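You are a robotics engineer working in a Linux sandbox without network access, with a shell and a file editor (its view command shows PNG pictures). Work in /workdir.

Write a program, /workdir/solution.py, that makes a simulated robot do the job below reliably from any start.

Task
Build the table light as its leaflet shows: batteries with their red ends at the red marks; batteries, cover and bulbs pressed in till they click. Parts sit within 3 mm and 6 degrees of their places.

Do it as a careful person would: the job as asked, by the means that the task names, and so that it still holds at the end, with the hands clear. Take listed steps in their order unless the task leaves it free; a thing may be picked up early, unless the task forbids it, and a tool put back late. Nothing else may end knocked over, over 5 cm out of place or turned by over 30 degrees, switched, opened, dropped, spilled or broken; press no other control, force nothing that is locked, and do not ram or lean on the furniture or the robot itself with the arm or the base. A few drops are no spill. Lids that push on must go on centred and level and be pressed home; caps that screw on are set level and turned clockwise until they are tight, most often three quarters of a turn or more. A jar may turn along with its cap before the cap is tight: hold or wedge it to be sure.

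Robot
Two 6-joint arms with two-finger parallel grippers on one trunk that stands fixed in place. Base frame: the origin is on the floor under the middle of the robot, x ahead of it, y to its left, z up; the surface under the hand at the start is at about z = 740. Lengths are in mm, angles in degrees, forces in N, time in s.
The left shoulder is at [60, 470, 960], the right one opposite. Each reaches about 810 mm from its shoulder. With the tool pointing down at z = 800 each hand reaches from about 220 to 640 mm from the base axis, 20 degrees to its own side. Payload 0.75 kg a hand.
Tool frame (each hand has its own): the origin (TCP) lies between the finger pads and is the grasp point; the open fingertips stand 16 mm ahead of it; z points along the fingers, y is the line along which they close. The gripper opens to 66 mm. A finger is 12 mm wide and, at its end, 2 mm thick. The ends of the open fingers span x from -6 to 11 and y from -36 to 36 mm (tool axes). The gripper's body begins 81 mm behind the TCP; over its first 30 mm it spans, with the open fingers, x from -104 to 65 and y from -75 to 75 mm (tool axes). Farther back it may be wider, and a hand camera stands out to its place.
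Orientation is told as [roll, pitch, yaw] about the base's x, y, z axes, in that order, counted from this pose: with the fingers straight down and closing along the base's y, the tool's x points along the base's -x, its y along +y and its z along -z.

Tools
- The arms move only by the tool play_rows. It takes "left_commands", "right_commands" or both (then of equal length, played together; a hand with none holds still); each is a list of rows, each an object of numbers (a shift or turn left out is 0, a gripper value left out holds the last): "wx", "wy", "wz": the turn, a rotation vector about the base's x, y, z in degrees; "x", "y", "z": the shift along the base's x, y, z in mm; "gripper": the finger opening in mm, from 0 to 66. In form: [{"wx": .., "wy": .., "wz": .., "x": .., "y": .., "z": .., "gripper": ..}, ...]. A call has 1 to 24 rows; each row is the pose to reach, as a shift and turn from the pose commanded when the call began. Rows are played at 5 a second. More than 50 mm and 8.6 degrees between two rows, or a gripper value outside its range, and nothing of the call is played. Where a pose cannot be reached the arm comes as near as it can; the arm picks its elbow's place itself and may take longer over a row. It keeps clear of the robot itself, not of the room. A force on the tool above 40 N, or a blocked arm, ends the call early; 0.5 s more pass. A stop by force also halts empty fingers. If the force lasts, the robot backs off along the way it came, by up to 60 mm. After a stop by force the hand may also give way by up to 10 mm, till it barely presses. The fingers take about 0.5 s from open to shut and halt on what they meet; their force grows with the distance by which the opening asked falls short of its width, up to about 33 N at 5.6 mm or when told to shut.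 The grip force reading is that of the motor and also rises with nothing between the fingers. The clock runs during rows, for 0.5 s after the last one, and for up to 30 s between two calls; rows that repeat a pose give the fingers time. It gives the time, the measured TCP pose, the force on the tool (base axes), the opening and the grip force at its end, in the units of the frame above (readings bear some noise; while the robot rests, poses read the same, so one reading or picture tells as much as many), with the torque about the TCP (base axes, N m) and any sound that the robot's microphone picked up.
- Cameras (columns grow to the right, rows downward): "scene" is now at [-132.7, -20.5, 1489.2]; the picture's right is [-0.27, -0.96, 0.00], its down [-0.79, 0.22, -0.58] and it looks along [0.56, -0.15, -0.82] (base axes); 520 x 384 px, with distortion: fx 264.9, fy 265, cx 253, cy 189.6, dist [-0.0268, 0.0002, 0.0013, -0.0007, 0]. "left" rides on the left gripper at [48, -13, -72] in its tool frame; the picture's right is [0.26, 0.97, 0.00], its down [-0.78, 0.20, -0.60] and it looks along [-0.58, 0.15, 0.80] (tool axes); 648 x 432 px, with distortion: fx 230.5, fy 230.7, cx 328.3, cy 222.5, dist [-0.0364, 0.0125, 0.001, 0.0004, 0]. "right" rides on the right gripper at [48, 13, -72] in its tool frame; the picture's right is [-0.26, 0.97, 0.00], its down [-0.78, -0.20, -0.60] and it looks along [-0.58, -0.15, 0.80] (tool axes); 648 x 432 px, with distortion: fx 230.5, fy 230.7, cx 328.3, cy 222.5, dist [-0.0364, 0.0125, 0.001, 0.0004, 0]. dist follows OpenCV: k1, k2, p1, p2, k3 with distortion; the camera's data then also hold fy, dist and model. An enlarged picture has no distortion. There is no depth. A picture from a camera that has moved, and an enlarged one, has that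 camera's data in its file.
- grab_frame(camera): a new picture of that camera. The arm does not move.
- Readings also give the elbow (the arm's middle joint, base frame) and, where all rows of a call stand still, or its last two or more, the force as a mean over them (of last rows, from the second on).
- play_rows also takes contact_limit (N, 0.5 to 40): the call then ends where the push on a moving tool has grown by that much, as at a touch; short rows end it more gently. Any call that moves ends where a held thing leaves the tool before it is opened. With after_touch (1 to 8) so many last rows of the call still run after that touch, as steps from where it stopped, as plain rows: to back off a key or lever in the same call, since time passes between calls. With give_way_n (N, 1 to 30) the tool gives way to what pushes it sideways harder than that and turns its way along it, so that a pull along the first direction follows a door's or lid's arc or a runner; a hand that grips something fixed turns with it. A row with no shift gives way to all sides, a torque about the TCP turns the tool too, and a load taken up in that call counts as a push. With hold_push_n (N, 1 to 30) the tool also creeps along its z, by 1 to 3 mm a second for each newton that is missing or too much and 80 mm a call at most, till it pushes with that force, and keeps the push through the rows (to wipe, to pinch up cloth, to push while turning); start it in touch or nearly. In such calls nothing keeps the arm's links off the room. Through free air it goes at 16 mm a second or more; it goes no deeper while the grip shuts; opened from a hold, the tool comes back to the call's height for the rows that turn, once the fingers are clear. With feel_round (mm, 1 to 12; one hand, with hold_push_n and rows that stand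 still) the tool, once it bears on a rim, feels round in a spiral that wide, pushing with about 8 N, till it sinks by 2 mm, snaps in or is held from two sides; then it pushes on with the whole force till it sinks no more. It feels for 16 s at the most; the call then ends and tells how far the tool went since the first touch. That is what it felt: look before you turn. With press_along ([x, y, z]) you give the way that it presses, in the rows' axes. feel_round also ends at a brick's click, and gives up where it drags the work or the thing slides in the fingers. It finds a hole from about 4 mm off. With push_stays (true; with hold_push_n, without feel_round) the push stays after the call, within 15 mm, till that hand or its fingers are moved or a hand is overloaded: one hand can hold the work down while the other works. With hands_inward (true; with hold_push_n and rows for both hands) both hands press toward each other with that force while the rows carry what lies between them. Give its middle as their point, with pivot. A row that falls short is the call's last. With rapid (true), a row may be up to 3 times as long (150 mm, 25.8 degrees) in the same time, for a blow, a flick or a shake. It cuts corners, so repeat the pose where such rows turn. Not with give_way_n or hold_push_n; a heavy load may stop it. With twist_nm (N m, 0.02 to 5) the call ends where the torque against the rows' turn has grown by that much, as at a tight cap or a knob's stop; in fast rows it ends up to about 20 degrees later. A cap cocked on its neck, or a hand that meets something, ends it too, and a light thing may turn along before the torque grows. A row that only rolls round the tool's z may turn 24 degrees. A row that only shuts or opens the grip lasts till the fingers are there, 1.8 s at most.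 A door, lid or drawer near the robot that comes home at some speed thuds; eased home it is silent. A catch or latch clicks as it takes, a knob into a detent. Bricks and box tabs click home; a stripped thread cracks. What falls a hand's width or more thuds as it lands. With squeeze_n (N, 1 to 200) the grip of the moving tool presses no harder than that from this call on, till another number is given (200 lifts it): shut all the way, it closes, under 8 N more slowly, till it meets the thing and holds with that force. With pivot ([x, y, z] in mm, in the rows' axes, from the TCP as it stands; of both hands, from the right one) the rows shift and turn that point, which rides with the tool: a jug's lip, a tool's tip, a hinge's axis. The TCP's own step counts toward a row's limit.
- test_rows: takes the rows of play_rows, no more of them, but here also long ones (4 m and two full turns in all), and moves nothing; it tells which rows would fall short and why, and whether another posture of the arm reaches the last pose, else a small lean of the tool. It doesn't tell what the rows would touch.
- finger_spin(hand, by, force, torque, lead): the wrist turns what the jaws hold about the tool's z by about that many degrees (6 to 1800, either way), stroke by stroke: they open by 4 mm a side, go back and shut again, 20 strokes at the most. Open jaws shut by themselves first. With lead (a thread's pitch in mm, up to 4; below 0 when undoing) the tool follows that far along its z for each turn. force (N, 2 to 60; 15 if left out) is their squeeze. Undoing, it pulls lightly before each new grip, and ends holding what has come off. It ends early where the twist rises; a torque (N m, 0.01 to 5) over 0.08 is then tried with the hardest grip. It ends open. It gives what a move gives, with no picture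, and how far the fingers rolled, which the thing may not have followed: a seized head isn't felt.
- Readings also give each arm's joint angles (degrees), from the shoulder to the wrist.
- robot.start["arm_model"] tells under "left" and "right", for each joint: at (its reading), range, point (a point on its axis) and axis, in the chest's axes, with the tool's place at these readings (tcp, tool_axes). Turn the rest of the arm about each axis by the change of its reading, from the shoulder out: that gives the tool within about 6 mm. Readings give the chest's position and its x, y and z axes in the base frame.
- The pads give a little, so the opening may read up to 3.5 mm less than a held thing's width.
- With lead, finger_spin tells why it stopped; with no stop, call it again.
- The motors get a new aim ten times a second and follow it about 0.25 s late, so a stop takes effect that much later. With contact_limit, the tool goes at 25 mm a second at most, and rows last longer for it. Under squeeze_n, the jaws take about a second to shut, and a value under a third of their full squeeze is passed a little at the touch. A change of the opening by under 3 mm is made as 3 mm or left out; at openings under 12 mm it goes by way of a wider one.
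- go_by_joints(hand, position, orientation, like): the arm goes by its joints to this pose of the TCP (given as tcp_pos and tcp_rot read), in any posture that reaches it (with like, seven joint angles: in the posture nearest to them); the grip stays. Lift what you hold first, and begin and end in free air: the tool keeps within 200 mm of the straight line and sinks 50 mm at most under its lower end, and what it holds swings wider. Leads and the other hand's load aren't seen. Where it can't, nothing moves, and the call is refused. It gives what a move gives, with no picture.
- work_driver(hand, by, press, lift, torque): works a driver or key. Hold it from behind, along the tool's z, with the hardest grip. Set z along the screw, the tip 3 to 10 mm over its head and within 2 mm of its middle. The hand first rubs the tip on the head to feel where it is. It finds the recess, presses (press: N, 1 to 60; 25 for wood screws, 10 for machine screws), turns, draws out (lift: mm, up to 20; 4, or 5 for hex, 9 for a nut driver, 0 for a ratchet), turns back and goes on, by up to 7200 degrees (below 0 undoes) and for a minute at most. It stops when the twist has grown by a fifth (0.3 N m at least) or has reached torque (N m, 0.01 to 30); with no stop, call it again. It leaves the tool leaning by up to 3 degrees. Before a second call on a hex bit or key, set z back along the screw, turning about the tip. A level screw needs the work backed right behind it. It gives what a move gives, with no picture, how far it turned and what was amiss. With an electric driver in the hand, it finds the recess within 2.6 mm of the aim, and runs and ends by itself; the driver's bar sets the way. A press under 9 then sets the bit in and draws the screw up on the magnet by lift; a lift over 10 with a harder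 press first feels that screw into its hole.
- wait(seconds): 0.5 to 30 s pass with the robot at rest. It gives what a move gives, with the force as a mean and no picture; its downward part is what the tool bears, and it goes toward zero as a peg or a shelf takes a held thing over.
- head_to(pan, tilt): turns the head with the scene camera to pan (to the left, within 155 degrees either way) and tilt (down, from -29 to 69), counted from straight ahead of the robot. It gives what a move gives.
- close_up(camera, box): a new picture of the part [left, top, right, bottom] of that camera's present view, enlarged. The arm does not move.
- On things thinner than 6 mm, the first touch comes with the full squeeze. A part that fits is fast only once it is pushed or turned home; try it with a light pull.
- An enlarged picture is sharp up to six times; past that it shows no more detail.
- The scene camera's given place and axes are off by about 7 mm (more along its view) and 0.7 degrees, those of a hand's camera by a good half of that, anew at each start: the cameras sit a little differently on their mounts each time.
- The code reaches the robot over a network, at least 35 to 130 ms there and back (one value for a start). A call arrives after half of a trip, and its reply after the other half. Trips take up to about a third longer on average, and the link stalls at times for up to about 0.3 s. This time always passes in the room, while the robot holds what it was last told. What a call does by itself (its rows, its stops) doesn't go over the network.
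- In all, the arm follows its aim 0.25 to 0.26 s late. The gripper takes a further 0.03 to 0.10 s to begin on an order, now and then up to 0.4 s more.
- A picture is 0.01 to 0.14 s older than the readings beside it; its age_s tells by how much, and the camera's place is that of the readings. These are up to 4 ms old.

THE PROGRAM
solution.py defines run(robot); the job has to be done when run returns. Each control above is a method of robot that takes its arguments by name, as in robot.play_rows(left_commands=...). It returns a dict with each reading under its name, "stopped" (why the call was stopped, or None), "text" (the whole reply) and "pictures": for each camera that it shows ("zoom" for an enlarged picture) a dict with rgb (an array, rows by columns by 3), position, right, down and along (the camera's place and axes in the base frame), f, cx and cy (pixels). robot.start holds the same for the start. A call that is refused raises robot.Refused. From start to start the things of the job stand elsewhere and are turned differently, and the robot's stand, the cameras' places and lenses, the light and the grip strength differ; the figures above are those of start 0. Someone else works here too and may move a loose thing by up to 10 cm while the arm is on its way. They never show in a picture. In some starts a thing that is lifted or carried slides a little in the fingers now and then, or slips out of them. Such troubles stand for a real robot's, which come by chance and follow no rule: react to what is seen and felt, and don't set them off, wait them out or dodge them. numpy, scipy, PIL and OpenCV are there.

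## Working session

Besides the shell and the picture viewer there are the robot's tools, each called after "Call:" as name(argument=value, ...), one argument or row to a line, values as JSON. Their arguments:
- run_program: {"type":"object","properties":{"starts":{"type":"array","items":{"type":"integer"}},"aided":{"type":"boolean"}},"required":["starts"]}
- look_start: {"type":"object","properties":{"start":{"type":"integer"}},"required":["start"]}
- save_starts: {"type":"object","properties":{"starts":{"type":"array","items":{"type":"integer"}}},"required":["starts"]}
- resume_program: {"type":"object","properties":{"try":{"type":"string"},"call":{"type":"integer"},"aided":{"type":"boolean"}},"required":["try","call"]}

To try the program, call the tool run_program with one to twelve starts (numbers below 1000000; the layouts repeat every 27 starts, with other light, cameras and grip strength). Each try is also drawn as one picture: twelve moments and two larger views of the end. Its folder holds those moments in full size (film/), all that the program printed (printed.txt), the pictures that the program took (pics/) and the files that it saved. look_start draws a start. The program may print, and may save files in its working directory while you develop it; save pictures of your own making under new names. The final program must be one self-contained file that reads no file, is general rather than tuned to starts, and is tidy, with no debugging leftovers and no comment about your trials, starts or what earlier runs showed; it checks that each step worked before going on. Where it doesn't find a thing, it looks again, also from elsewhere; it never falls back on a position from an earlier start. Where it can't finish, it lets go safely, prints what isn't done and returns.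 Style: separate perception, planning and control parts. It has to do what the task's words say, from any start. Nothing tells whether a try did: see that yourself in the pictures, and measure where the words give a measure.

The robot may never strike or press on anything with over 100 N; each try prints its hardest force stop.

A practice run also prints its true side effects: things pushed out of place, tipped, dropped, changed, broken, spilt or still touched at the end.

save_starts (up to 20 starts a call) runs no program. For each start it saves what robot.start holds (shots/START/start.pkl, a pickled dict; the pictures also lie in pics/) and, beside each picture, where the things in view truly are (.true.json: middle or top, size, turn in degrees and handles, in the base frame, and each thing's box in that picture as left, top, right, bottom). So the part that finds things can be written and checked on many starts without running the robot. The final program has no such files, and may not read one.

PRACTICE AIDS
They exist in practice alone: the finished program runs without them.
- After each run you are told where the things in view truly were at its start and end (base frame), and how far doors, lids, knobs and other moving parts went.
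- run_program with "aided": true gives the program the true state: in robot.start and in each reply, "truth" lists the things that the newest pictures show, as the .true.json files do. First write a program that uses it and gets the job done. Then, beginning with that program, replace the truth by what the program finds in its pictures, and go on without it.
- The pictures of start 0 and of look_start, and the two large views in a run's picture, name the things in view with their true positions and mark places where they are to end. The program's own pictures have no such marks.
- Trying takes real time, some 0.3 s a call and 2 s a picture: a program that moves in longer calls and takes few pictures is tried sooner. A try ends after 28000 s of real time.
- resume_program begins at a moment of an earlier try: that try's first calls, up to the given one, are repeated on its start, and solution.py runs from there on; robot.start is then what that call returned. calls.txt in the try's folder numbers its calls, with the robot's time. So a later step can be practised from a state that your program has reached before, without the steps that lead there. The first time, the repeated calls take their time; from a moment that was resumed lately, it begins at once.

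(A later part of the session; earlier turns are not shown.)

```bash
cd /workdir && cat src/o_build.py; cat exp/dog.py
```

```text
# ======================================================================================
# Control, part 3: picking parts up and putting them in place
# ======================================================================================

PADS = np.array([PAD_X, 0.0, 10.0])
ENTERING_PUSHES = ((3.0, 0.0), (7.0, 0.0), (5.0, 3.0))  # newtons, and mm of stirring
SEATING_PUSHES = (3.0, 9.0, 16.0)
CLICK_PUSHES = (5.0, 11.0, 17.0, 23.0, 28.0)
# Where a part is aimed in each attempt, in mm along the camera's sight and across it.
AIMS = [(0, 0), (0, 0), (1.3, 0), (-1.3, 0), (0, 1.3), (0, -1.3)]


class Lost(Trouble):
    """A thing is not where it should be."""

    def __init__(self, thing, why):
        super().__init__(f"{thing.name}: {why}")
        self.thing = thing


def centred(hold, planned):
    """A part's pose in the tool frame once the pads have drawn it to their middle and squared it."""
    error = twist_between(planned, hold, PADS)
    return twist_pose(error * [1, 0, 1, 0.3, 1, 0.3], PADS) @ planned


def take_hold(arm, tool, grip, opening):
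    """Lowers the open hand from above to the tool pose and grips. Gives the joints' sag, and
    leaves the hand open and above again if that fails."""
    up = way_in(tool)
    arm.glide(shifted(tool, 28 * up), opening=opening)
    sag = arm.sag
    blocked = arm.close_in(PADS, apply(tool, PADS), 1.1, up) > 3.5
    if not blocked:
        arm.set_opening(0, squeeze_n=grip.squeeze)
    note('grip', miss=twist_between(tool, arm.tool), width=arm.width, f=arm.force, ff=arm.reply[arm.hand + '_finger_force'])  #D
    if blocked or not grip.width - 5 < arm.width < grip.width + 3:
        arm.misses.append(tool)
        arm.set_opening(opening, squeeze_n=FULL_SQUEEZE)
        arm.glide(shifted(tool, HOVER * up), 9, sag)
        raise Trouble("the fingers met something on the way down" if blocked else "the grip missed")
    return sag


class Carry:
    """One part in one hand, from its pick to its release."""

    def __init__(self, crew, planner, move):
        self.crew, self.planner, self.bench, self.move = crew, planner, planner.bench, move
        self.part, self.arm, self.hold = move.part, move.arm, None

    @property
    def holding(self):
        return self.arm.load is not None and self.arm.width > self.move.grip.width - 6

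    @property
    def grip(self):
        """The grip as it has turned out."""
        return Grip(inv(self.hold), self.move.grip.width, self.move.grip.squeeze, 0.0)

    def inspect(self):
        """Measures the part from close by and suits the move to that; gives by how much higher than
        on the map the hand sees it."""
        for _ in range(3):
            move, part = self.move, self.part
            self.arm = arm = move.arm
            self.crew.travel(arm, self.planner.look_posture(move), self.bench.obstacles(), FULL_OPENING)
            view = self.crew.eyes.from_hand(arm, part.centre + (part.reach + 14) * directions(30))
            T0 = part.T  #D
            if not gauge_loose(part, view, self.bench):
                raise Lost(part, "not found where it was")
            over = self.bench.settle(part, view.eye)
            self.move = self.planner.revised(move) or move
            note('inspect', d=twist_between(T0, part.T, part.centre), over=over, grip=rotvec(TOOL_DOWN @ self.move.grip.T[:3, :3]), w=self.move.grip.width, open=self.move.opening, cost=self.move.cost)  #D
            if self.move is move:
                raise Trouble(f"{part.name}: out of reach where it is")
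            if self.move.arm is arm and np.linalg.norm(twist_between(move.tool, self.move.tool)[3:]) < 28:
                break
        self.arm = self.move.arm
        return over

    def pick(self):
        over = self.inspect()
        arm, part, move = self.arm, self.part, self.move
        tool, up = shifted(move.tool, over * UP), way_in(move.tool)
        self.crew.travel(arm, arm.posture_for(shifted(tool, HOVER * up)), self.bench.obstacles(), move.opening)
        sag = take_hold(arm, tool, move.grip, move.opening)
        self.hold = centred(inv(arm.tool) @ shifted(part.T, over * UP), inv(move.grip.T))
        arm.load = apply(self.hold, part.corners)
        arm.glide(shifted(arm.tool, HOVER * up), 9, sag)
        self.look()

    def look(self, spot=None):
        """Measures how the part sits in the hand; with a spot, gives its pose as its guide shows it."""
        arm, part, bench = self.arm, self.part, self.bench
        part.T = arm.tool @ self.hold
        if not self.holding:
            raise Lost(part, "it slipped out of the fingers")
        points, guide = part.centre + (part.reach + 6) * directions(30), spot and spot.guide
        if guide:
            points = np.vstack([points, spot.T[:3, 3] + 32 * directions(20)])
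        view = self.crew.eyes.from_hand(arm, points, 0.55 if guide in (bench.base, bench.tray) else 0.3)
        fit = gauge_held(part, view, arm.tool, bench.sight_blockers(but=part))
        note('held', view, [Thing(part.name, part.shape, fit.T)], share=fit.share, n=fit.count, d=twist_between(self.hold, inv(arm.tool) @ fit.T, PADS), w=arm.width)  #D
        if fit.share > 0.45:
            self.hold = inv(arm.tool) @ fit.T
        part.T, arm.load = arm.tool @ self.hold, apply(self.hold, part.corners)
        if spot:
            return self.sight(spot, view) if guide else like(part.shape, spot.T, part.T)

    def sight(self, spot, view):
        """The pose of the spot as the view shows its guide. The map of the base follows that."""
        bench, guide = self.bench, spot.guide
        seen = gauge_guide(guide, view, bench.sight_blockers(but=guide))
        note('guide', view, [Thing(guide.name, guide.shape, seen.T), self.part], bench.sight_blockers(but=guide), share=seen.share, n=seen.count, d=twist_between(guide.T, seen.T, spot.T[:3, 3]))  #D
        if seen.share < 0.5 or seen.count < 20:
            raise Lost(guide, "not found where it was")
        target = like(self.part.shape, seen.T @ spot.local, self.part.T)
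        if guide is bench.base:
            bench.move_base(seen.T)
        elif spot.seat:
            bench.move_base(shifted(bench.base.T, apply(seen.T, guide.middle) - guide.centre))
        return target

    def put(self, spot):
        target = self.bring_over(spot)
        if spot.guide:
            self.insert(spot, target)
        else:
            self.lay_down(spot, target)

    def bring_over(self, spot):
        """Carries the part to above the spot, anew if either turns out to have shifted."""
        arm, part = self.arm, self.part
        for _ in range(3):
            tool = self.planner.put_pose(arm, part, spot, self.grip)
            if tool is None:
                raise Trouble(f"{part.name}: it cannot be put there as it sits in the fingers")
            self.crew.travel(arm, arm.posture_for(shifted(tool, spot.hover * UP)), self.bench.obstacles(but=part))
            target = self.look(spot)
            if np.linalg.norm(twist_between(tool, target @ inv(self.hold))) < 14:
                return target
        raise Trouble(f"{part.name}: it keeps shifting")

    @property
    def lead(self):
        """The point of the part that has to find its way in, in the tool frame."""
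        upright = isinstance(self.part.shape, Turned) and abs(self.part.T[2, 2]) > 0.9
        return apply(self.hold, np.zeros(3) if upright else self.part.middle)

    def goal(self, target, height):
        """Where the lead is when the part is so high over the target."""
        return apply(target @ inv(self.hold), self.lead) + height * UP

    def height_over(self, target):
        return (apply(self.arm.tool, self.lead) - self.goal(target, 0))[2]

    def line_up(self, spot, target):
        """Turns the part as it has to be on its way down to just over the spot; gives the target
        as it is seen from there."""
        arm, part = self.arm, self.part
        arm.glide(shifted(target, (spot.clear + 13) * UP) @ inv(self.hold))
        target = self.look(spot)
        for height in (9, 6):
            target = like(part.shape, target, arm.tool @ self.hold)
            if np.linalg.norm(twist_between(arm.tool @ self.hold, target)[3:]) > min(1.5, 55 / part.reach):
                arm.glide(shifted(target, (spot.clear + height) * UP) @ inv(self.hold))
        return target

    def insert(self, spot, target):
        arm, part = self.arm, self.part
        for along, across in AIMS:
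            target = self.line_up(spot, target)
            sight = unit((target[:3, 3] - apply(arm.tool, arm.mount[:3, 3])) * [1, 1, 0])
            target, sag = shifted(target, along * sight + across * np.cross(UP, sight)), arm.sag
            arm.close_in(self.lead, self.goal(target, spot.entry + 2), spot.tolerance)
            note('lined', miss=twist_between(target, arm.tool @ self.hold), f=arm.force, q=arm.q)  #D
            clicked = self.enter(spot, target) and self.press_home(spot, target, sag)
            arm.relax(sag)
            target = self.look(spot)
            high = self.height_over(target)
            note('seated', off=twist_between(target, part.T), high=high, f=arm.force, clicked=clicked)  #D
            if clicked or high < (1.0 if spot.clicks else 2.0):
                break
            arm.glide(shifted(arm.tool, (spot.hover - high) * UP), 7, sag)
            target = self.look(spot)
        else:
            arm.misses.append(target @ inv(self.hold))
            raise Trouble(f"{part.name}: it does not go in")
        self.let_go(sag, spot.hover)
        part.T = like(part.shape, spot.T, part.T)
        self.confirm(spot, clicked)

    def enter(self, spot, target):
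        """Sets the part on its guide with a light push; tells whether it has gone in."""
        arm, self.heard = self.arm, self.arm.clicks
        arm.creep(self.lead, self.goal(target, spot.entry - 2))
        touch = arm.aim
        for newtons, stir in ENTERING_PUSHES:
            arm.press(touch, self.lead, newtons, stir)
            note('enter', N=newtons, miss=twist_between(target, arm.tool @ self.hold), f=arm.force, click=arm.clicks - self.heard)  #D
            if self.height_over(target) < spot.entry - 4:
                return True
        return False

    def press_home(self, spot, target, sag):
        """Presses a part that has entered its guide down to its seat; tells whether it clicked."""
        arm = self.arm
        arm.glide(shifted(arm.tool, -self.height_over(target) * UP), 4, sag)
        note('down', miss=twist_between(target, arm.tool @ self.hold), f=arm.force, click=arm.clicks - self.heard)  #D
        touch = arm.aim
        for newtons in CLICK_PUSHES if spot.clicks else SEATING_PUSHES:
            if arm.clicks > self.heard:
                break
            try:
                arm.press(touch, self.lead, newtons)
            except Trouble:
                break
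            note('press', N=newtons, miss=twist_between(target, arm.tool @ self.hold), f=arm.force, click=arm.clicks - self.heard, w=arm.width)  #D
            if not spot.clicks and self.height_over(target) < 0.8:
                break
        return arm.clicks > self.heard

    def lay_down(self, spot, target):
        arm, part = self.arm, self.part
        arm.glide(shifted(target, 12 * UP) @ inv(self.hold))
        sag = arm.sag
        arm.close_in(self.lead, self.goal(target, 0), 3.0)
        arm.press(arm.aim, self.lead, 2.0)
        arm.relax(sag)
        part.T = arm.tool @ self.hold
        self.bench.settle(part)
        self.let_go(sag, spot.hover)

    def let_go(self, sag, height):
        arm = self.arm
        arm.set_opening(self.move.grip.width + 2 * RELEASE_GAP, squeeze_n=FULL_SQUEEZE)
        arm.load = None
        arm.glide(shifted(arm.tool, height * way_in(arm.tool)), 8, sag)

    def confirm(self, spot, clicked):
        """Looks whether the part has stayed where it was put, and enters it in its seat if so."""
        part, bench = self.part, self.bench
        view = self.crew.eyes.from_hand(self.arm, part.centre + (part.reach + 25) * directions(30), 0.5)
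        if not clicked:
            target = self.sight(spot, view)
            if not gauge_loose(part, view, bench):
                raise Lost(part, "it did not stay where it was put")
            off = twist_between(like(part.shape, target, part.T), part.T)
            note('stayed', off=off)  #D
            if np.linalg.norm(off[:3]) > 4.5 or np.linalg.norm(off[3:]) > 7:
                raise Trouble(f"{part.name}: it sits askew")
            part.T = like(part.shape, spot.T, part.T)
        note('released', view, [part])  #D
        if spot.seat:
            bench.seat(part, spot.seat)


# ======================================================================================
# Control, part 4: the job
# ======================================================================================

class Builder:
    """Works through the leaflet's steps."""

    def __init__(self, robot):
        self.crew = Crew(robot)
        self.scout = Scout(self.crew)
        self.steps, self.planner, self.bench = [], None, None

    def prepare(self):
        self.steps = self.scout.survey()
        self.bench = self.scout.bench
        self.planner = Planner(self.crew.arms, self.bench)

    def build(self):
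        for step in self.steps:
            for _ in range(5 * len(step) + 8):
                seats = [seat for seat in step if seat.part is None]
                if not seats:
                    break
                checkpoint(self)  #D
                self.work_on(seats)
            else:
                raise Trouble("too many attempts")

    def work_on(self, seats):
        """Makes one move toward filling the seats, or recovers from its failure."""
        carry = Carry(self.crew, self.planner, self.choose(seats))
        move = carry.move  #D
        note('MOVE', part=move.part.name, at=move.part.centre.round(), arm=move.arm.hand, cost=move.cost, to=move.spot.T[:3, 3].round(), seat=bool(move.spot.seat))  #D
        try:
            carry.pick()
        except Trouble as trouble:
            if not carry.holding:
                return self.recover(carry, trouble)
        self.deliver(carry)

    def choose(self, seats):
        """The next move; where there is none, the bench is looked over and rearranged for one."""
        planner = self.planner
        self.place_base()
        for looks_left in (2, 1, 0):
            parts = [part for part in self.bench.loose if any(part.shape is seat.shape for seat in seats)]
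            move = (planner.next_move(seats) or planner.next_move(seats, leeway=2.5)
                    or next(filter(None, map(planner.clearing_move, planner.in_the_way(parts))), None))
            if move:
                return move
            if looks_left:
                self.scout.take_stock()
                self.place_base()
        raise Trouble(f"no way is found to bring a {seats[0].name} to its place")

    def deliver(self, carry):
        """Puts a held part where it is to go, or else where it can wait."""
        spot, searches = carry.move.spot, 2
        for _ in range(6):
            try:
                return carry.put(spot)
            except Trouble as trouble:
                if not carry.holding:
                    return self.recover(carry, trouble)
                print(trouble)
                note('TROUBLE', why=str(trouble))  #D
                self.crew.back_off(carry.arm)
                if isinstance(trouble, Lost) and spot.seat and searches:
                    searches -= 1
                    self.scout.find_base()
                    spot = self.planner.spot_of(spot.seat)
                else:
                    spot = self.planner.rest_for(carry.arm, carry.part, carry.grip, but=spot) or spot
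        raise Trouble(f"{carry.part.name}: it cannot be put down")

    def recover(self, carry, trouble):
        """Frees the empty hand, and finds out what has become of its part."""
        print(trouble)
        note('TROUBLE', why=str(trouble))  #D
        arm = carry.arm
        dropped, arm.load = arm.load is not None, None
        if dropped:
            carry.part.T = arm.tool @ carry.hold
        self.crew.back_off(arm)
        if dropped or getattr(trouble, "thing", None) is carry.part:
            self.scout.seek(carry.part)
        elif isinstance(trouble, Lost):
            self.scout.take_stock()

    def place_base(self):
        """Draws the base to where the arms can work on it, unless it has been found fit there."""
        for _ in range(4):
            if self.planner.base_is_settled():
                return
            plan = self.planner.best_drag(least_gain=4.0)
            if plan:
                try:
                    self.drag(*plan)
                except Trouble as trouble:
                    print(trouble)
                    note('TROUBLE', why=str(trouble))  #D
                    plan[0].set_opening(plan[1].width + 10)
                    self.crew.back_off(plan[0])
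                self.scout.find_base()

    def drag(self, arm, grip, path):
        crew, bench, opening = self.crew, self.bench, grip.width + 10
        crew.travel(arm, arm.posture_for(shifted(path[0] @ grip.T, HOVER * UP)), bench.obstacles(), FULL_OPENING)
        view = crew.eyes.from_hand(arm, apply(bench.base.T, bench.base.corners), 0.55)
        seen = gauge_guide(bench.base, view, bench.parts)
        note('dragfrom', view, [Thing('base', bench.base.shape, seen.T)], share=seen.share, d=twist_between(bench.base.T, seen.T), at=flat_place(path[0]), to=flat_place(path[-1]))  #D
        if seen.share < 0.6:
            raise Lost(bench.base, "not found where it was")
        sag = take_hold(arm, seen.T @ grip.T, grip, opening)
        level = shifted(path, (seen.T[2, 3] - TABLE_Z) * UP) @ grip.T
        arm.follow(list(arm.posture_for(level[2::2])), speed=18)
        note('dragged', off=twist_between(level[-1], arm.tool), f=arm.force, w=arm.width)  #D
        arm.relax(sag)
        bench.move_base(arm.tool @ inv(grip.T))
        arm.set_opening(opening)
        arm.glide(shifted(arm.tool, HOVER * UP), 9, sag)

    def finish(self):
        """Lets go of what is still held, clears the hands and tells what is not done."""
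        if self.bench:
            for arm in self.crew.arms:
                try:
                    self.crew.retire(arm, self.bench)
                except Trouble as trouble:
                    print(f"The {arm.hand} hand could not be parked: {trouble}")
        open_seats = [seat.name for step in self.steps for seat in step if seat.part is None]
        if not self.steps or open_seats:
            print("Not done:", ", ".join(open_seats) or "the whole light")
        else:
            print("The light is built.")


def run(robot):
    builder = Builder(robot)
    try:
        builder.prepare()
        builder.build()
    except Trouble as trouble:
        print("Stopped:", trouble)
    builder.finish()


import os,pickle,io,time as _time
_N=dict(n=0,calls=0,t=0.)
np.set_printoptions(precision=2,suppress=True,linewidth=250)
def _fmt(v):
    if isinstance(v,np.ndarray): return '['+' '.join(f'{x:.1f}'.replace('.0','') if abs(x)>20 else f'{x:.1f}' for x in v.ravel())+']'
    return f'{v:.2f}' if isinstance(v,(float,np.floating)) else str(v)
def _pack(o):
    f=io.BytesIO(); names={id(v):k for k,v in globals().items() if isinstance(v,(type,Thing,Blocks,Turned)) and getattr(v,'__module__',__name__)==Thing.__module__}
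    names.update({id(v):f'STEMS[{k}]' for k,v in STEMS.items()}); names.update({id(v):f'SHADES["{k}"]' for k,v in SHADES.items()})
    class P(pickle.Pickler):
        def persistent_id(s,x):
            if isinstance(x,_Rec): return '_N["robot"]'
            return names.get(id(x))
        def reducer_override(s,x):
            if type(x) is View: return View,(x.rgb,x.f,x.centre,x.T,x.blinds,x.source)
            return NotImplemented
    P(f).dump(o); return f.getvalue()
def _unpack(fn):
    class U(pickle.Unpickler):
        def persistent_load(s,k): return eval(k,globals())
    return U(open(fn,'rb')).load()
def note(tag,view=None,things=(),others=(),**d):
    _N['n']+=1; n=_N['n']
    if tag[0]=='~':
        with open('dbg/data.pkl','ab') as f: pickle.dump((n,tag,d),f)
        return
    with open('log.txt','a') as f: print(f"{n} c{_N['calls']} {_N['t']:.0f}s {tag} "+' '.join(f'{k}={_fmt(v)}' for k,v in d.items() if not isinstance(v,str) or v),file=f)
    if view is not None: open(f'dbg/{n:04d}_{tag}.pkl','wb').write(_pack(dict(view=view,things=list(things),others=list(others),d=d)))
def checkpoint(b): open(f"dbg/state_{_N['calls']}.pkl",'wb').write(_pack(b))
class _Rec:
    def __init__(s,r): s._r=r; s.start=r.start; s.Refused=r.Refused
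    def __getattr__(s,k):
        f=getattr(s._r,k)
        def g(**a):
            r=f(**a); _N['calls']+=1; _N['t']=r.get('time',_N['t'])
            if k!='close_up':
                with open('dbg/calls.pkl','ab') as h: pickle.dump((_N['calls'],k,a,{x:y for x,y in r.items() if x not in('pictures','truth')}),h)
            if r.get('stopped'): note('STOP',why=r['stopped'],text=r['text'])
            return r
        return g
_run=run
def run(robot):
    import signal,threading,sys; os.makedirs('dbg',exist_ok=True)
    def boom(*a): raise TimeoutError('watchdog')
    try: signal.signal(signal.SIGALRM,boom); signal.alarm(LIMIT)
    except Exception as e: print('no alarm',e)
    def die(): print('watchdog kill'); sys.stdout.flush(); os._exit(3)
    t=threading.Timer(LIMIT+30,die); t.daemon=True; t.start(); _N['robot']=robot=_Rec(robot)
    try:
        if RESUME:
            b=_unpack(RESUME); _N['calls']=int(RESUME.split('_')[-1][:-4]); resume(b)
        else: _run(robot)
    finally: t.cancel(); signal.alarm(0)
def resume(b):
    if not hasattr(b,'bench'):
        b.bench=b.scout.bench; b.planner.base_weighed=None
        for a in b.crew.arms: a.misses=[]; a.astray=False
        for s in b.bench.seats: s.tolerance=.9 if 'shade' in s.name else .45
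    try: b.build()
    except Trouble as t: print('Stopped',t)
    b.finish()
```

```bash
cd /workdir && cat src/j_room.py src/k_plan.py
```

```text
# ======================================================================================
# Planning, part 1: the room, and ways through it
# ======================================================================================

FAR = 40.0
HAND_PAD = 6.0
WRIST_RADIUS = 36.0
TRANSIT_ROOM = 18.0


def block(name, xs, ys, zs, T=np.eye(4), berth=0.0, care=1.0):
    return Thing(name, Blocks([], plain=[(xs, ys, zs)]), T, berth, care)


TABLE = block("table", (-200, 1200), (-1200, 1200), (TABLE_Z - 100, TABLE_Z), berth=-1.5, care=0.3)
TRUNK = block("trunk", (-300, 181), (-620, 620), (700, 858), berth=1.0, care=0.3)


def arm_points(arm, postures, opening, load=None):
    """Points over the hand, its wrist and a load (given in the tool frame) for each posture,
    and how far each point is to stay from things."""
    elbow, wrist, _, T = links(arm.hand, postures + arm.offsets)
    skin = gripper_skin(opening)
    pads = np.r_[np.zeros(2 * len(FINGER_SKIN)), np.full(len(HAND_SKIN), HAND_PAD)]
    if load is not None:
        skin, pads = np.vstack([skin, load]), np.r_[pads, np.zeros(len(load))]
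    forearm = wrist[:, None] + np.linspace(0, 0.6, 6)[:, None] * (elbow - wrist)[:, None]
    return np.concatenate([apply(T, skin), forearm], axis=1), np.r_[pads, np.full(6, WRIST_RADIUS)]


def gaps(points, pads, things):
    """For each set of points and each thing, the room between them beyond the thing's berth."""
    room = np.full((len(points), len(things)), FAR)
    lo, hi = points.min(axis=1) - WRIST_RADIUS, points.max(axis=1) + WRIST_RADIUS
    for k, thing in enumerate(things):
        corners = apply(thing.T, thing.corners)
        near_lo, near_hi = corners.min(axis=0) - FAR - thing.berth, corners.max(axis=0) + FAR + thing.berth
        sets = np.flatnonzero(np.all((hi > near_lo) & (lo < near_hi), axis=1))
        if len(sets):
            part = points[sets]
            i, j = np.nonzero(np.all((part > near_lo) & (part < near_hi), axis=2))
            np.minimum.at(room[:, k], sets[i], thing.distance(part[i, j]) - pads[j] - thing.berth)
    return room


def arm_gaps(arm, postures, opening, things, load=None):
    """The gaps of the hand in each posture. The robot keeps clear of its trunk by its own
    readings, so that gap is also taken as the robot reckons it."""
    room = gaps(*arm_points(arm, postures, opening, load), things)
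    if TRUNK in things:
        said = apply(forward(arm.hand, postures), gripper_skin(opening)[..., ::3, :])
        k = things.index(TRUNK)
        room[:, k] = np.minimum(room[:, k], gaps(said, np.full(said.shape[1], 3.0), [TRUNK])[:, 0])
    return room


def crowding(room, things):
    """What it costs to come so near to the things; without bound where one would be touched."""
    care = np.array([thing.care for thing in things])
    cost = (care * np.exp(-np.maximum(room, 0) / 5.0)).sum(axis=1)
    return np.where(room.min(axis=1) < 0, np.inf, cost)


def in_steps(hand, postures, mm, degrees):
    """The path through the postures, straight in the joints, cut into steps no longer than given."""
    path = [np.asarray(postures[0], float)]
    for a, b in zip(postures, postures[1:]):
        fine = np.linspace(a, b, 41)
        T = forward(hand, fine)
        shift = np.linalg.norm(np.diff(T[:, :3, 3], axis=0), axis=1) / mm
        trace = np.einsum("nij,nij->n", T[1:, :3, :3], T[:-1, :3, :3])
        turn = np.degrees(np.arccos(np.clip((trace - 1) / 2, -1, 1))) / degrees
        swing = np.abs(b - a).max() / 40 / (1.5 * degrees)
        done = np.r_[0, np.cumsum(np.maximum(np.maximum(shift, turn), swing) + 1e-9)]
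        marks = np.linspace(0, done[-1], int(np.ceil(done[-1])) + 1)[1:]
        path += [a + (b - a) * share for share in np.interp(marks, done, np.linspace(0, 1, 41))]


def raised(arm, q, height):
    """The posture with the tool so much higher, drawn in if the arm is too short for that."""
    T = arm.tool_at(q)
    inward = unit((SHOULDER[arm.hand] - T[:3, 3]) * [1, 1, 0])
    for share in (0.0, 0.25, 0.5, -0.3):
        higher = arm.posture_for(shifted(T, height * (UP + share * inward)))
        if joint_room(higher) > -3 and np.abs(higher - q).max() < 20 + 0.25 * height:
            return higher
    return q - [0, height / 9, 0, 0, 0, 0]


def route(arm, goal, things, opening, load=None):
    """Postures that lead from the arm's to the goal, and the least room along them."""
    def room_along(postures):
        path = in_steps(arm.hand, postures, 12, 4)
        return arm_gaps(arm, path, opening, things, load).min(axis=1), path

    start, best = arm.q, (-np.inf, None)
    ends = arm_gaps(arm, np.array([start, goal]), opening, things, load).min(axis=1)
    lifts = [(0, 0), (0, 50), (50, 0), (50, 50), (50, 110), (110, 50), (110, 110), (180, 180)]
    ways = [[start, raised(arm, start, a), raised(arm, goal, b), goal] for a, b in lifts]
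    ways.append([start, raised(arm, start, 130), READY, raised(arm, goal, 130), goal])
    for way in ways:
        way = [q for i, q in enumerate(way) if i == 0 or np.abs(q - way[i - 1]).max() > 0.05]
        if len(way) < 2:
            return [goal], ends.min()
        room, path = room_along(way)
        gone = np.r_[0, np.cumsum(np.linalg.norm(np.diff(forward(arm.hand, path)[:, :3, 3], axis=0), axis=1))]
        wanted = np.minimum(ends[0] + 0.12 * gone, ends[1] + 0.12 * (gone[-1] - gone)) - 2
        spare = (room - np.minimum(wanted, TRANSIT_ROOM)).min()
        if spare > best[0]:
            best = (spare, way[1:], room.min())
        if spare >= 0:
            break
    return best[1:]


def viewpoints(arm, target, distance, direction, lean):
    """Postures from which the hand's camera sees the target from about that direction."""
    sight = unit([-0.2, -0.05 * SIDE[arm.hand], 1.0])
    swing = np.cross(-UP, unit(direction))
    toward = rot(unit(swing) * angle_between(-UP, direction))
    R = np.array([toward @ rot(tilt * about(2, around)[0]) @ about(2, roll) @ TOOL_DOWN
                  for tilt in np.linspace(0, lean, 3) for around in range(0, 360, 45 if tilt else 360)
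                  for roll in range(0, 360, 24)])
    q = arm.posture_for(pose(R, target - R @ (arm.mount[:3, 3] + distance * sight)))
    return q[joint_room(q) > 6]


def in_sight(arm, postures, points, opening):
    """For each posture, which of the points the hand's camera sees past its fingers."""
    local = apply(inv(arm.tool_at(postures) @ arm.mount), points)
    slopes = local[..., :2] / np.maximum(local[..., 2:], 1.0)
    seen = (np.abs(slopes[..., 0]) < 0.95) & (slopes[..., 1] > -0.93) & (slopes[..., 1] < 0.4)
    for blind in finger_blinds(arm.mount, opening):
        seen[seen] = ~blind.hides(local[seen], np.zeros(3), 0.0)
    return seen


# ======================================================================================
# Planning, part 2: how to hold a part, and with which arm to move it
# ======================================================================================

HOVER = 45.0
RELEASE_GAP = 3.0
PICK_GAPS = {6.0: 0.0, 3.0: 0.4, 1.5: 1.4}  # room beside each pad, and what it costs
RELAY_COST = 2.5
FULL_SQUEEZE = 200.0


class Grip:
    """A way to hold a part: the tool's pose T in its frame, and the width between the pads."""

    def __init__(self, T, width, squeeze, cost):
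        self.T, self.width, self.squeeze, self.cost = T, width, squeeze, cost


def grips_across(width, spot, depth, squeeze, costs):
    """Grips along the part's y, one for each tilt; at a tilt above 0 the camera is low. The pads
    meet the spot depth mm ahead of the TCP, a thin part that lies with their lower corner."""
    grips = []
    for tilt, cost in costs.items():
        R = about(1, -tilt) @ TOOL_DOWN
        corner = 2.6 * np.sign(tilt) * np.cos(np.radians(tilt)) * (abs(tilt) > 35 and width < 20)
        grips.append(Grip(pose(R, spot - R @ (PAD_X - corner, 0, depth)), width, squeeze, cost))
    return grips


def grips_endwise(length, depth, squeeze, cost):
    turns = [np.array([[0, 0, 1], [side, 0, 0], [0, side, 0]]) for side in (-1, 1)]
    return [Grip(pose(R, length / 2 * UP - R @ (PAD_X, 0, depth)), length, squeeze, cost) for R in turns]


def either_way(costs, extra=0.0):
    return {side * tilt: cost + extra * (side < 0) for tilt, cost in costs.items() for side in (1, -1)}


def grips_for(thing):
    if thing.name == "stem":
        dish = thing.shape.length - 16.5
        return (grips_across(39.0, dish * UP, 8.0, FULL_SQUEEZE, {
                    5: 0.4, 15: 0.1, 25: 0, 35: 0.1, 43: 0.3, 50: 0.4, 57: 0.5, 65: 0.8, 75: 1.1, 90: 1.2,
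                    -15: 1.0, -55: 1.2, -65: 1.2, -75: 1.3, -90: 1.3})
                + grips_across(14.8, (PEG + dish) / 2 * UP, 10.0, FULL_SQUEEZE,
                               either_way({75: 1.3, 90: 1.2, 105: 1.2, 120: 1.3, 135: 1.5})))
    if thing.name == "bulb":
        return (grips_across(14.6, 24 * UP, 11.2, FULL_SQUEEZE, {
                    10: 0, 30: 0, 45: 0.2, 55: 0, 62: 0.05, 70: 0.2, 80: 0.5, 90: 0.9, -45: 0.7, -60: 0.6,
                    -70: 0.7, -80: 0.9, -90: 0.9, **either_way({105: 1, 120: 1, 135: 1.2})})
                + grips_endwise(BULB.length, 12.5, 12, 1.0))
    if thing.name == "battery":
        return (grips_across(14.0, 24.5 * UP, 11.2, FULL_SQUEEZE,
                             either_way({90 + lean: (lean / 45) ** 2 for lean in range(-50, 51, 10)}))
                + grips_endwise(BATTERY_WITH_NUB, 12.0, 20, 0.5))
    if thing.name == "cover":
        return grips_across(29.0, 13 * UP, 9.0, FULL_SQUEEZE, {tilt: (tilt / 45) ** 2 for tilt in range(-45, 46, 9)})
    if thing.name == "base":
        width, height = (29.0, 41) if thing.shape is COVERED_BASE else (21.9, 37)
        return [grip for x in (0, -49, 49) for grip in grips_across(
            width, np.array([x, HOLDER_Y, height]), 13.0, FULL_SQUEEZE,
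            {tilt: (tilt / 60) ** 2 + abs(x) / 40 for tilt in range(-50, 51, 10)})]
    return grips_across(37.5, 28 * UP, 9.0, 12, {
        0: 0.1, 10: 0, 20: 0, 30: 0.15, 40: 0.4, 50: 0.7, 65: 1.2, 80: 1.6, -12: 0.4, -25: 0.7, -40: 1.0})


def spins(shape, step):
    """The turns about its z that leave a part looking the same."""
    return pose(about(2, np.arange(0, 360, step if isinstance(shape, Turned) else 180)))


def levelled(shape, T):
    """The pose of a part that looks as it does at T, with its y level if it is round."""
    if not isinstance(shape, Turned):
        return T
    return on_axis(T[:3, 3], T[:3, 2]) @ pose(about(2, np.degrees(np.arctan2(T[1, 2], T[0, 2]))))


def lying(shape):
    """The pose in which a round part lies on the plane z = 0, its middle over the origin."""
    z, r = np.array([spot for profile, _ in shape.pieces for spot in profile], float).T
    rise = np.radians(np.arange(0, 25, 0.25))[:, None]
    heights = (r * np.cos(rise) - (z - shape.length / 2) * np.sin(rise)).max(axis=1)
    axis = np.array([np.cos(rise[heights.argmin(), 0]), 0, np.sin(rise[heights.argmin(), 0])])
    return on_axis(heights.min() * UP - shape.length / 2 * axis, axis)


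def strain(q):
    """What it costs to work in a posture: near its limits an arm is hard to set finely."""
    room = np.minimum(q - JOINT_LOW, JOINT_HIGH - q)
    cost = np.exp(-np.maximum(room, 0) / 7).sum(axis=-1) + 0.25 * (q[..., 3] / 90) ** 2
    return np.where(room.min(axis=-1) > 2, cost, np.inf)


def way_in(T):
    """The way up from tool poses that keeps a part midway between the fingers."""
    across = T[..., :3, 1]
    return unit(UP - across * across[..., 2:])


def pose_costs(arm, tools, openings, things=None, hover=HOVER, leeway=0.0):
    """What it costs to come down to each tool pose from hover mm above. The room counts only
    where things are given, and is taken as larger by the leeway."""
    costs = np.full(tools.shape[:-2], np.inf)
    level = (np.abs(tools[..., 2, 1]) < 0.55) & (tools[..., 2, 2] < 0.05)
    tools, openings = tools[level], np.broadcast_to(openings, level.shape)[level]
    low, high = (arm.posture_for(shifted(tools, height * way_in(tools))) for height in (0, hover))
    cost = 2 * tools[:, 2, 1] ** 2 + (strain(low) + strain(high)) / 2
    cost[np.abs(high - low).max(axis=1) > 14 + hover / 4] = np.inf
    for miss in arm.misses:
        cost += np.exp(-(((tools - miss)[:, :3] / (0.5, 0.5, 0.5, 25)) ** 2).sum(axis=(1, 2)))
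    for share in (0, 0.25, 0.55, 1) if things else ():
        left = np.flatnonzero(np.isfinite(cost))
        if len(left):
            room = arm_gaps(arm, low[left] + share * (high - low)[left], openings[left], things)
            cost[left] += crowding(room + leeway, things) / (1 + 6 * share)
    costs[level] = cost
    return costs


class Reach:
    """For each grip of a part at the pose T: an arm's best tool pose there, the opening, and the
    cost. Gaps tell what each room beside the pads costs."""

    def __init__(self, arm, shape, T, grips, gaps, things, hover=HOVER, leeway=0.0):
        tools = levelled(shape, T) @ spins(shape, 10) @ np.array([grip.T for grip in grips])[:, None]
        self.costs, self.openings = np.full(len(grips), np.inf), np.zeros(len(grips))
        self.tools = tools[:, 0].copy()
        things = [*things, Thing("itself", shape, T, berth=-0.5, care=0.0)]
        for gap, extra in gaps.items():
            openings = np.minimum(np.array([grip.width for grip in grips]) + 2 * gap, FULL_OPENING)
            asked = np.flatnonzero(self.costs > extra + 0.4)
            costs = pose_costs(arm, tools[asked], openings[asked, None], things, hover, leeway) + extra
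            for i, cost in zip(asked, costs):
                if cost.min() < self.costs[i]:
                    self.costs[i], self.tools[i], self.openings[i] = cost.min(), tools[i, cost.argmin()], openings[i]


class Spot:
    """Where to put a part: a pose, the thing whose sight guides it there, if any, and the heights
    as for a seat."""

    def __init__(self, T, guide=None, entry=0.0, clear=0.0, seat=None):
        self.guide, self.entry, self.clear, self.seat = guide, entry, clear, seat
        self.local, self.hover = inv(guide.T) @ T if guide else T, clear + 28.0
        self.clicks, self.tolerance = (seat.clicks, seat.tolerance) if seat else (False, 0.5)

    @property
    def T(self):
        return self.guide.T @ self.local if self.guide else self.local


class Move:
    """A part's way to a spot: the arm, its grip, and the tool's pose and opening at the pick.
    Onward tells what each grip in each arm would cost from there on."""

    def __init__(self, cost, arm, part, grip, tool, opening, spot, onward):
        self.cost, self.arm, self.part, self.spot, self.onward = cost, arm, part, spot, onward
        self.grip, self.tool, self.opening = grip, tool, opening


class Planner:
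    """Chooses arms, grips and spots."""

    def __init__(self, arms, bench):
        self.arms, self.bench, self.base_weighed = list(arms), bench, None

    def spot_of(self, seat):
        guide = seat.on.part if seat.on else self.bench.base
        return Spot(self.bench.base.T @ seat.T, guide, seat.entry, seat.clear, seat)

    def picks(self, arm, part, leeway=0.0):
        return Reach(arm, part.shape, part.T, grips_for(part), PICK_GAPS, self.bench.obstacles(but=part),
                     leeway=leeway)

    def puts(self, arm, part, spot, grips=None, leeway=0.0):
        return Reach(arm, part.shape, spot.T, grips or grips_for(part), {RELEASE_GAP: 0.0},
                     self.bench.obstacles(but=part), spot.hover, leeway)

    def put_pose(self, arm, part, spot, grip):
        """The tool's pose for putting a held part on the spot, or None."""
        for leeway in (0, 2, 4):
            reach = self.puts(arm, part, spot, [grip], leeway)
            if np.isfinite(reach.costs[0]):
                return reach.tools[0]
        return None

    def rest_for(self, arm, part, grip, but):
        """The nearest other spot where a held part can wait, or None."""
        rests = [rest for rest in self.resting_spots(part) if np.linalg.norm(rest.T - but.T) > 30]
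        holds = spins(part.shape, 30) @ grip.T
        rests.sort(key=lambda rest: pose_costs(arm, rest.T @ holds, 0.0).min() - (rest.guide is not None)
                   + np.linalg.norm(rest.T[:3, 3] - part.centre) / 300)
        return next((rest for rest in rests[:25] if self.put_pose(arm, part, rest, grip) is not None), None)

    def _move(self, part, picks, onward, spot):
        """The cheapest move, from each arm's picks and what each grip in each arm costs further on."""
        grips = grips_for(part)
        costs = np.array([pick.costs for pick in picks]) + onward + [grip.cost for grip in grips]
        a, g = np.unravel_index(costs.argmin(), costs.shape)
        return Move(costs[a, g], self.arms[a], part, grips[g], picks[a].tools[g], picks[a].openings[g], spot,
                    onward)

    def revised(self, move):
        """The move, suited to where its part is now seen; it keeps its grip if it can."""
        for leeway in (0.0, 2.5):
            picks = [self.picks(arm, move.part, leeway) for arm in self.arms]
            for pick in picks:
                pick.costs += 0.02 * np.minimum([np.linalg.norm(twist_between(move.tool, T)) for T in pick.tools], 50)
            better = self._move(move.part, picks, move.onward, move.spot)
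            if np.isfinite(better.cost):
                return better
        return None

    def look_posture(self, move):
        """A posture near the pick from which the part shows well."""
        arm, part, things = move.arm, move.part, self.bench.obstacles()
        hover = shifted(move.tool, HOVER * way_in(move.tool))
        tools = np.array([hover] + [shifted(move.tool @ pose(p=(-x, 0, -z)), up * UP)
                                    for x in (-12, 8, 28) for z in (25, 45, 70) for up in (10, 35)])
        q = arm.posture_for(tools)
        room = arm_gaps(arm, q, FULL_OPENING, things).min(axis=1)
        others = self.bench.sight_blockers(but=part)
        shown = np.array([len(visible_edges(arm.view_from(T), part.shape, part.T, others)) for T in tools])
        score = shown / max(shown.max(), 1) - np.linalg.norm(tools[:, :3, 3] - hover[:3, 3], axis=1) / 250
        score -= np.maximum(8 - room, 0) / 5 + np.maximum(3 - joint_room(q), 0)
        return q[score.argmax()]

    def next_move(self, seats, leeway=0.0):
        """The next move toward filling the seats, low ones first; None if there is none. The
        parts are shared out so that all seats together cost least."""
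        parts = [part for part in self.bench.loose if any(part.shape is seat.shape for seat in seats)]
        picks = {part: [self.picks(arm, part, leeway) for arm in self.arms] for part in parts}
        moves, ends = {}, {}
        for seat in seats:
            spot = self.spot_of(seat)
            for part in (part for part in parts if part.shape is seat.shape):
                if seat not in ends:
                    ends[seat] = np.array([self.puts(arm, part, spot, leeway=leeway).costs for arm in self.arms])
                moves[part, seat] = self._move(part, picks[part], ends[seat], spot)
        costs = np.array([[min(moves[part, seat].cost, 9) if (part, seat) in moves else 99 for seat in seats]
                          for part in parts]).reshape(len(parts), len(seats))
        pairs = [(parts[i], seats[k]) for i, k in zip(*linear_sum_assignment(costs)) if costs[i, k] < 99]
        pairs.sort(key=lambda pair: min(moves[pair].cost, 9) + apply(pair[1].T, pair[0].corners)[:, 2].max() / 6)
        for part, seat in pairs:
            options = [moves[part, seat]]
            if options[0].cost > 1.5 * RELAY_COST:
                options.append(self.relay(part, picks[part], ends[seat]))
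            best = min(options, key=lambda move: move.cost)
            if np.isfinite(best.cost):
                return best
        return None

    def resting_spots(self, part):
        """Free places where the part can wait: holes of the racks, and level ground."""
        bench, spots = self.bench, []
        others = [thing for thing in bench.obstacles(but=part) if thing not in (TABLE, bench.mat, bench.tray)]
        holes, depth = {"stem": (RACK_HOLES, PEG), "bulb": (SMALL_RACK_HOLES, PIN)}.get(part.name, ([], 0))
        for hole in holes:
            hole = apply(bench.tray.T, hole)
            if all(other.distance(hole + [[0, 0, 5], [0, 0, 45]]).min() > 22 for other in others):
                spots.append(Spot(pose(p=hole - depth * UP), bench.tray, depth, depth))
        upright = part.name == "cover" or "shade" in part.name
        front = bench.tray.centre[0] - 165
        places = np.array([(x, y, yaw) for x in np.arange(front + 25, front + 330, 30)
                           for y in np.arange(bench.mat.centre[1] - 90, bench.tray.centre[1] + 160, 30)
                           for yaw in range(0, 1 if "shade" in part.name else 180 if upright else 360, 45)])
        at_rest = np.eye(4) if upright else lying(part.shape)
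        corners = apply(at_rest, part.corners)
        lo, hi = corners.min(axis=0) - 12, corners.max(axis=0) + 12
        ground = np.array([(x, y, 0.0) for x in np.linspace(lo[0], hi[0], 8) for y in np.linspace(lo[1], hi[1], 4)])
        points = apply(flat_pose(*places.T), ground)
        floor = bench.floor(points)
        points[..., 2] = floor + 8
        free = (np.ptp(floor, axis=1) == 0) & (floor[:, 0] <= TABLE_Z + MAT_TOP) & (points[..., 0].min(axis=1) > front)
        free &= gaps(points, np.zeros(len(ground)), others).min(axis=1) > 8
        return spots + [Spot(T) for T in flat_pose(*places[free].T, floor[free, 0]) @ at_rest]

    def relay(self, part, picks, ends):
        """The first move of the cheapest way over one or two resting spots, given what each grip in
        each arm costs at the end. A spot's room is reckoned only once the way leads over it."""
        grips, rests = grips_for(part), self.resting_spots(part)
        own = np.array([grip.cost for grip in grips])
        first = np.array([pick.costs for pick in picks]) + own
        if not (rests and np.isfinite(first).any() and np.isfinite(ends).any()):
            return self._move(part, picks, np.inf, None)
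        holds = spins(part.shape, 30) @ np.array([grip.T for grip in grips])[:, None]
        there = np.array([[pose_costs(arm, rest.T @ holds, 0.0).min(axis=1) for arm in self.arms] for rest in rests])
        there, known = there + 0.5, np.zeros(len(rests), bool)
        for attempt in range(60):
            doubt = np.where(known, 0.0, attempt / 30)
            last = (there + own + ends).min(axis=(1, 2)) + RELAY_COST + doubt
            hops = there + last[:, None, None]
            onward = (there + own + np.minimum(ends, hops.min(axis=0))).reshape(len(rests), -1)
            totals = (there + first).min(axis=(1, 2)) + onward.min(axis=1) + doubt
            i = totals.argmin()
            a, g = np.unravel_index(onward[i].argmin(), ends.shape)
            way = [i] if ends[a, g] <= hops[:, a, g].min() else [i, hops[:, a, g].argmin()]
            if not np.isfinite(totals[i]) or known[way].all():
                return self._move(part, picks, there[i] + onward[i].min() + RELAY_COST, rests[i])
            for k in (k for k in way if not known[k]):
                there[k], known[k] = [self.puts(arm, part, rests[k]).costs for arm in self.arms], True
        return self._move(part, picks, np.inf, None)

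    def clearing_move(self, part):
        """A move that takes the part well away from where it is, or None."""
        picks = [self.picks(arm, part) for arm in self.arms]
        rests = [rest for rest in self.resting_spots(part) if np.linalg.norm(rest.T[:2, 3] - part.centre[:2]) > 110]
        rests.sort(key=lambda rest: (rest.guide is None, np.linalg.norm(rest.T[:2, 3] - part.centre[:2])))
        moves = [self._move(part, picks, [self.puts(arm, part, rest).costs for arm in self.arms], rest)
                 for rest in rests[:5] + rests[5:200:13]]
        return min((move for move in moves if np.isfinite(move.cost)), key=lambda move: move.cost, default=None)

    def in_the_way(self, parts):
        """The loose parts that stand near these, the nearest first."""
        near = {other: min(np.linalg.norm((other.centre - part.centre)[:2]) - other.middle[2] for part in parts)
                for other in self.bench.loose if other not in parts}
        return sorted((other for other in near if near[other] < 70), key=near.get)

    def base_cost(self, places, seats):
        """How hard the seats would be to fill with the base at each of the places."""
        total = np.zeros(len(places))
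        for seat in seats:
            grips = [grip for grip in grips_for(seat) if grip.cost < (0.4 if seat.name == "stem" else 0.9)
                     and grip.width < 45 and (seat.name != "bulb" or grip.T[2, 2] > -0.6)]
            local = levelled(seat.shape, seat.T) @ spins(seat.shape, 30) @ np.array([grip.T for grip in grips])[:, None]
            own = np.repeat([grip.cost for grip in grips], local.shape[1])
            local = local.reshape(-1, 4, 4)
            level = (np.abs(local[:, 2, 1]) < 0.1) & (local[:, 2, 2] < 0)
            tools, costs = places[:, None] @ local[level], [np.full(len(places), 8.0)]
            for arm in self.arms:
                cost = strain(arm.posture_for(shifted(tools, 20 * UP))) + own[level]
                cost[apply(tools, HAND_CORNERS)[..., 0].min(axis=-1) < 190] = np.inf
                nearer = "right" if seat.name == "cover" or "shade" in seat.name else "left"
                costs.append(np.sort(cost, axis=1)[:, :2].clip(0, 5).mean(axis=1) + RELAY_COST * (arm.hand != nearer))
            total += np.min(costs, axis=0)
        return total

    def base_fits(self, places, margin):
        """Whether the base, at each of the places, stays so far from the other things."""
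        bench = self.bench
        rim = np.vstack([outline_edges((-125, 125), (-55, 55), z, ANY, 8)[:, :3] for z in (5, 28)])
        things = [bench.tray, bench.mat, bench.leaflet, *bench.loose]
        points = apply(places, rim)
        return ((gaps(points, np.zeros(len(rim)), things).min(axis=1) > margin)
                & (points[..., 0].min(axis=1) > max(bench.tray.centre[0] - 190, 215)))

    def base_is_settled(self):
        """Whether the base is still about where no drag was found to be of use."""
        return self.base_weighed is not None and np.linalg.norm(twist_between(self.base_weighed, self.bench.base.T)) < 35

    def best_drag(self, least_gain):
        """The arm, its grip and the base's poses for a drag that eases the job, or None."""
        bench, grips = self.bench, grips_for(self.bench.base)
        seats = [seat for seat in bench.seats if seat.part is None]
        here = flat_place(bench.base.T)
        middle = (bench.tray.centre[1] + bench.mat.centre[1]) / 2
        places = np.array([(x, y, here[2] + turn) for x in np.arange(330, max(here[0], 450) + 1, 24)
                           for y in middle + np.arange(-100, 101, 20) for turn in range(-90, 91, 15)])
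        places = places[self.base_fits(flat_pose(*places.T), 9)]
        effort = np.linalg.norm((places - here) / (200, 200, 45), axis=1)
        costs = self.base_cost(flat_pose(*places.T), seats) + effort
        limit = self.base_cost(bench.base.T[None], seats)[0] - least_gain
        flipped = pose(about(2, 180.0), (2 * PAD_X, 0, 0))
        grips += [Grip(grip.T @ flipped, grip.width, grip.squeeze, grip.cost) for grip in grips]
        riders = [part for part in bench.parts if part not in bench.loose]
        skins = apply(bench.base.T @ np.array([grip.T for grip in grips]), gripper_skin(grips[0].width + 10))
        room = gaps(skins, np.zeros(skins.shape[1]), [TABLE] + [part for part in riders if part.name != "cover"]).min(axis=1)
        grips = [grip for grip, gap in zip(grips, room) if gap > 1.5]
        holds = np.array([grip.T for grip in grips])
        things = [thing for thing in bench.obstacles(but=bench.base) if thing not in riders]
        snug = next((gap for gap in (4, 0) if self.base_fits(bench.base.T[None], gap)[0]), -3)
        for i in np.argsort(costs)[:150]:
            if costs[i] > limit or not grips:
                break
            for turn_from in (0.0, 0.5):
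                share = np.linspace(0, 1, 13)[:, None]
                share = np.c_[share, share, np.clip((share - turn_from) / (1 - turn_from), 0, 1)]
                path = flat_pose(*(here + share * (places[i] - here)).T)
                if not self.base_fits(path[1:], snug).all():
                    continue
                for arm in self.arms:
                    tools = path[None, ::3] @ holds[:, None]
                    cost = pose_costs(arm, tools, grips[0].width + 10, things)
                    smooth = np.abs(np.diff(arm.posture_for(tools), axis=1)).max(axis=(1, 2)) < 45
                    cost = np.where(smooth, cost.max(axis=1), np.inf) + [grip.cost for grip in grips]
                    if np.isfinite(cost.min()):
                        return arm, grips[cost.argmin()], path
        self.base_weighed = bench.base.T
        return None
```

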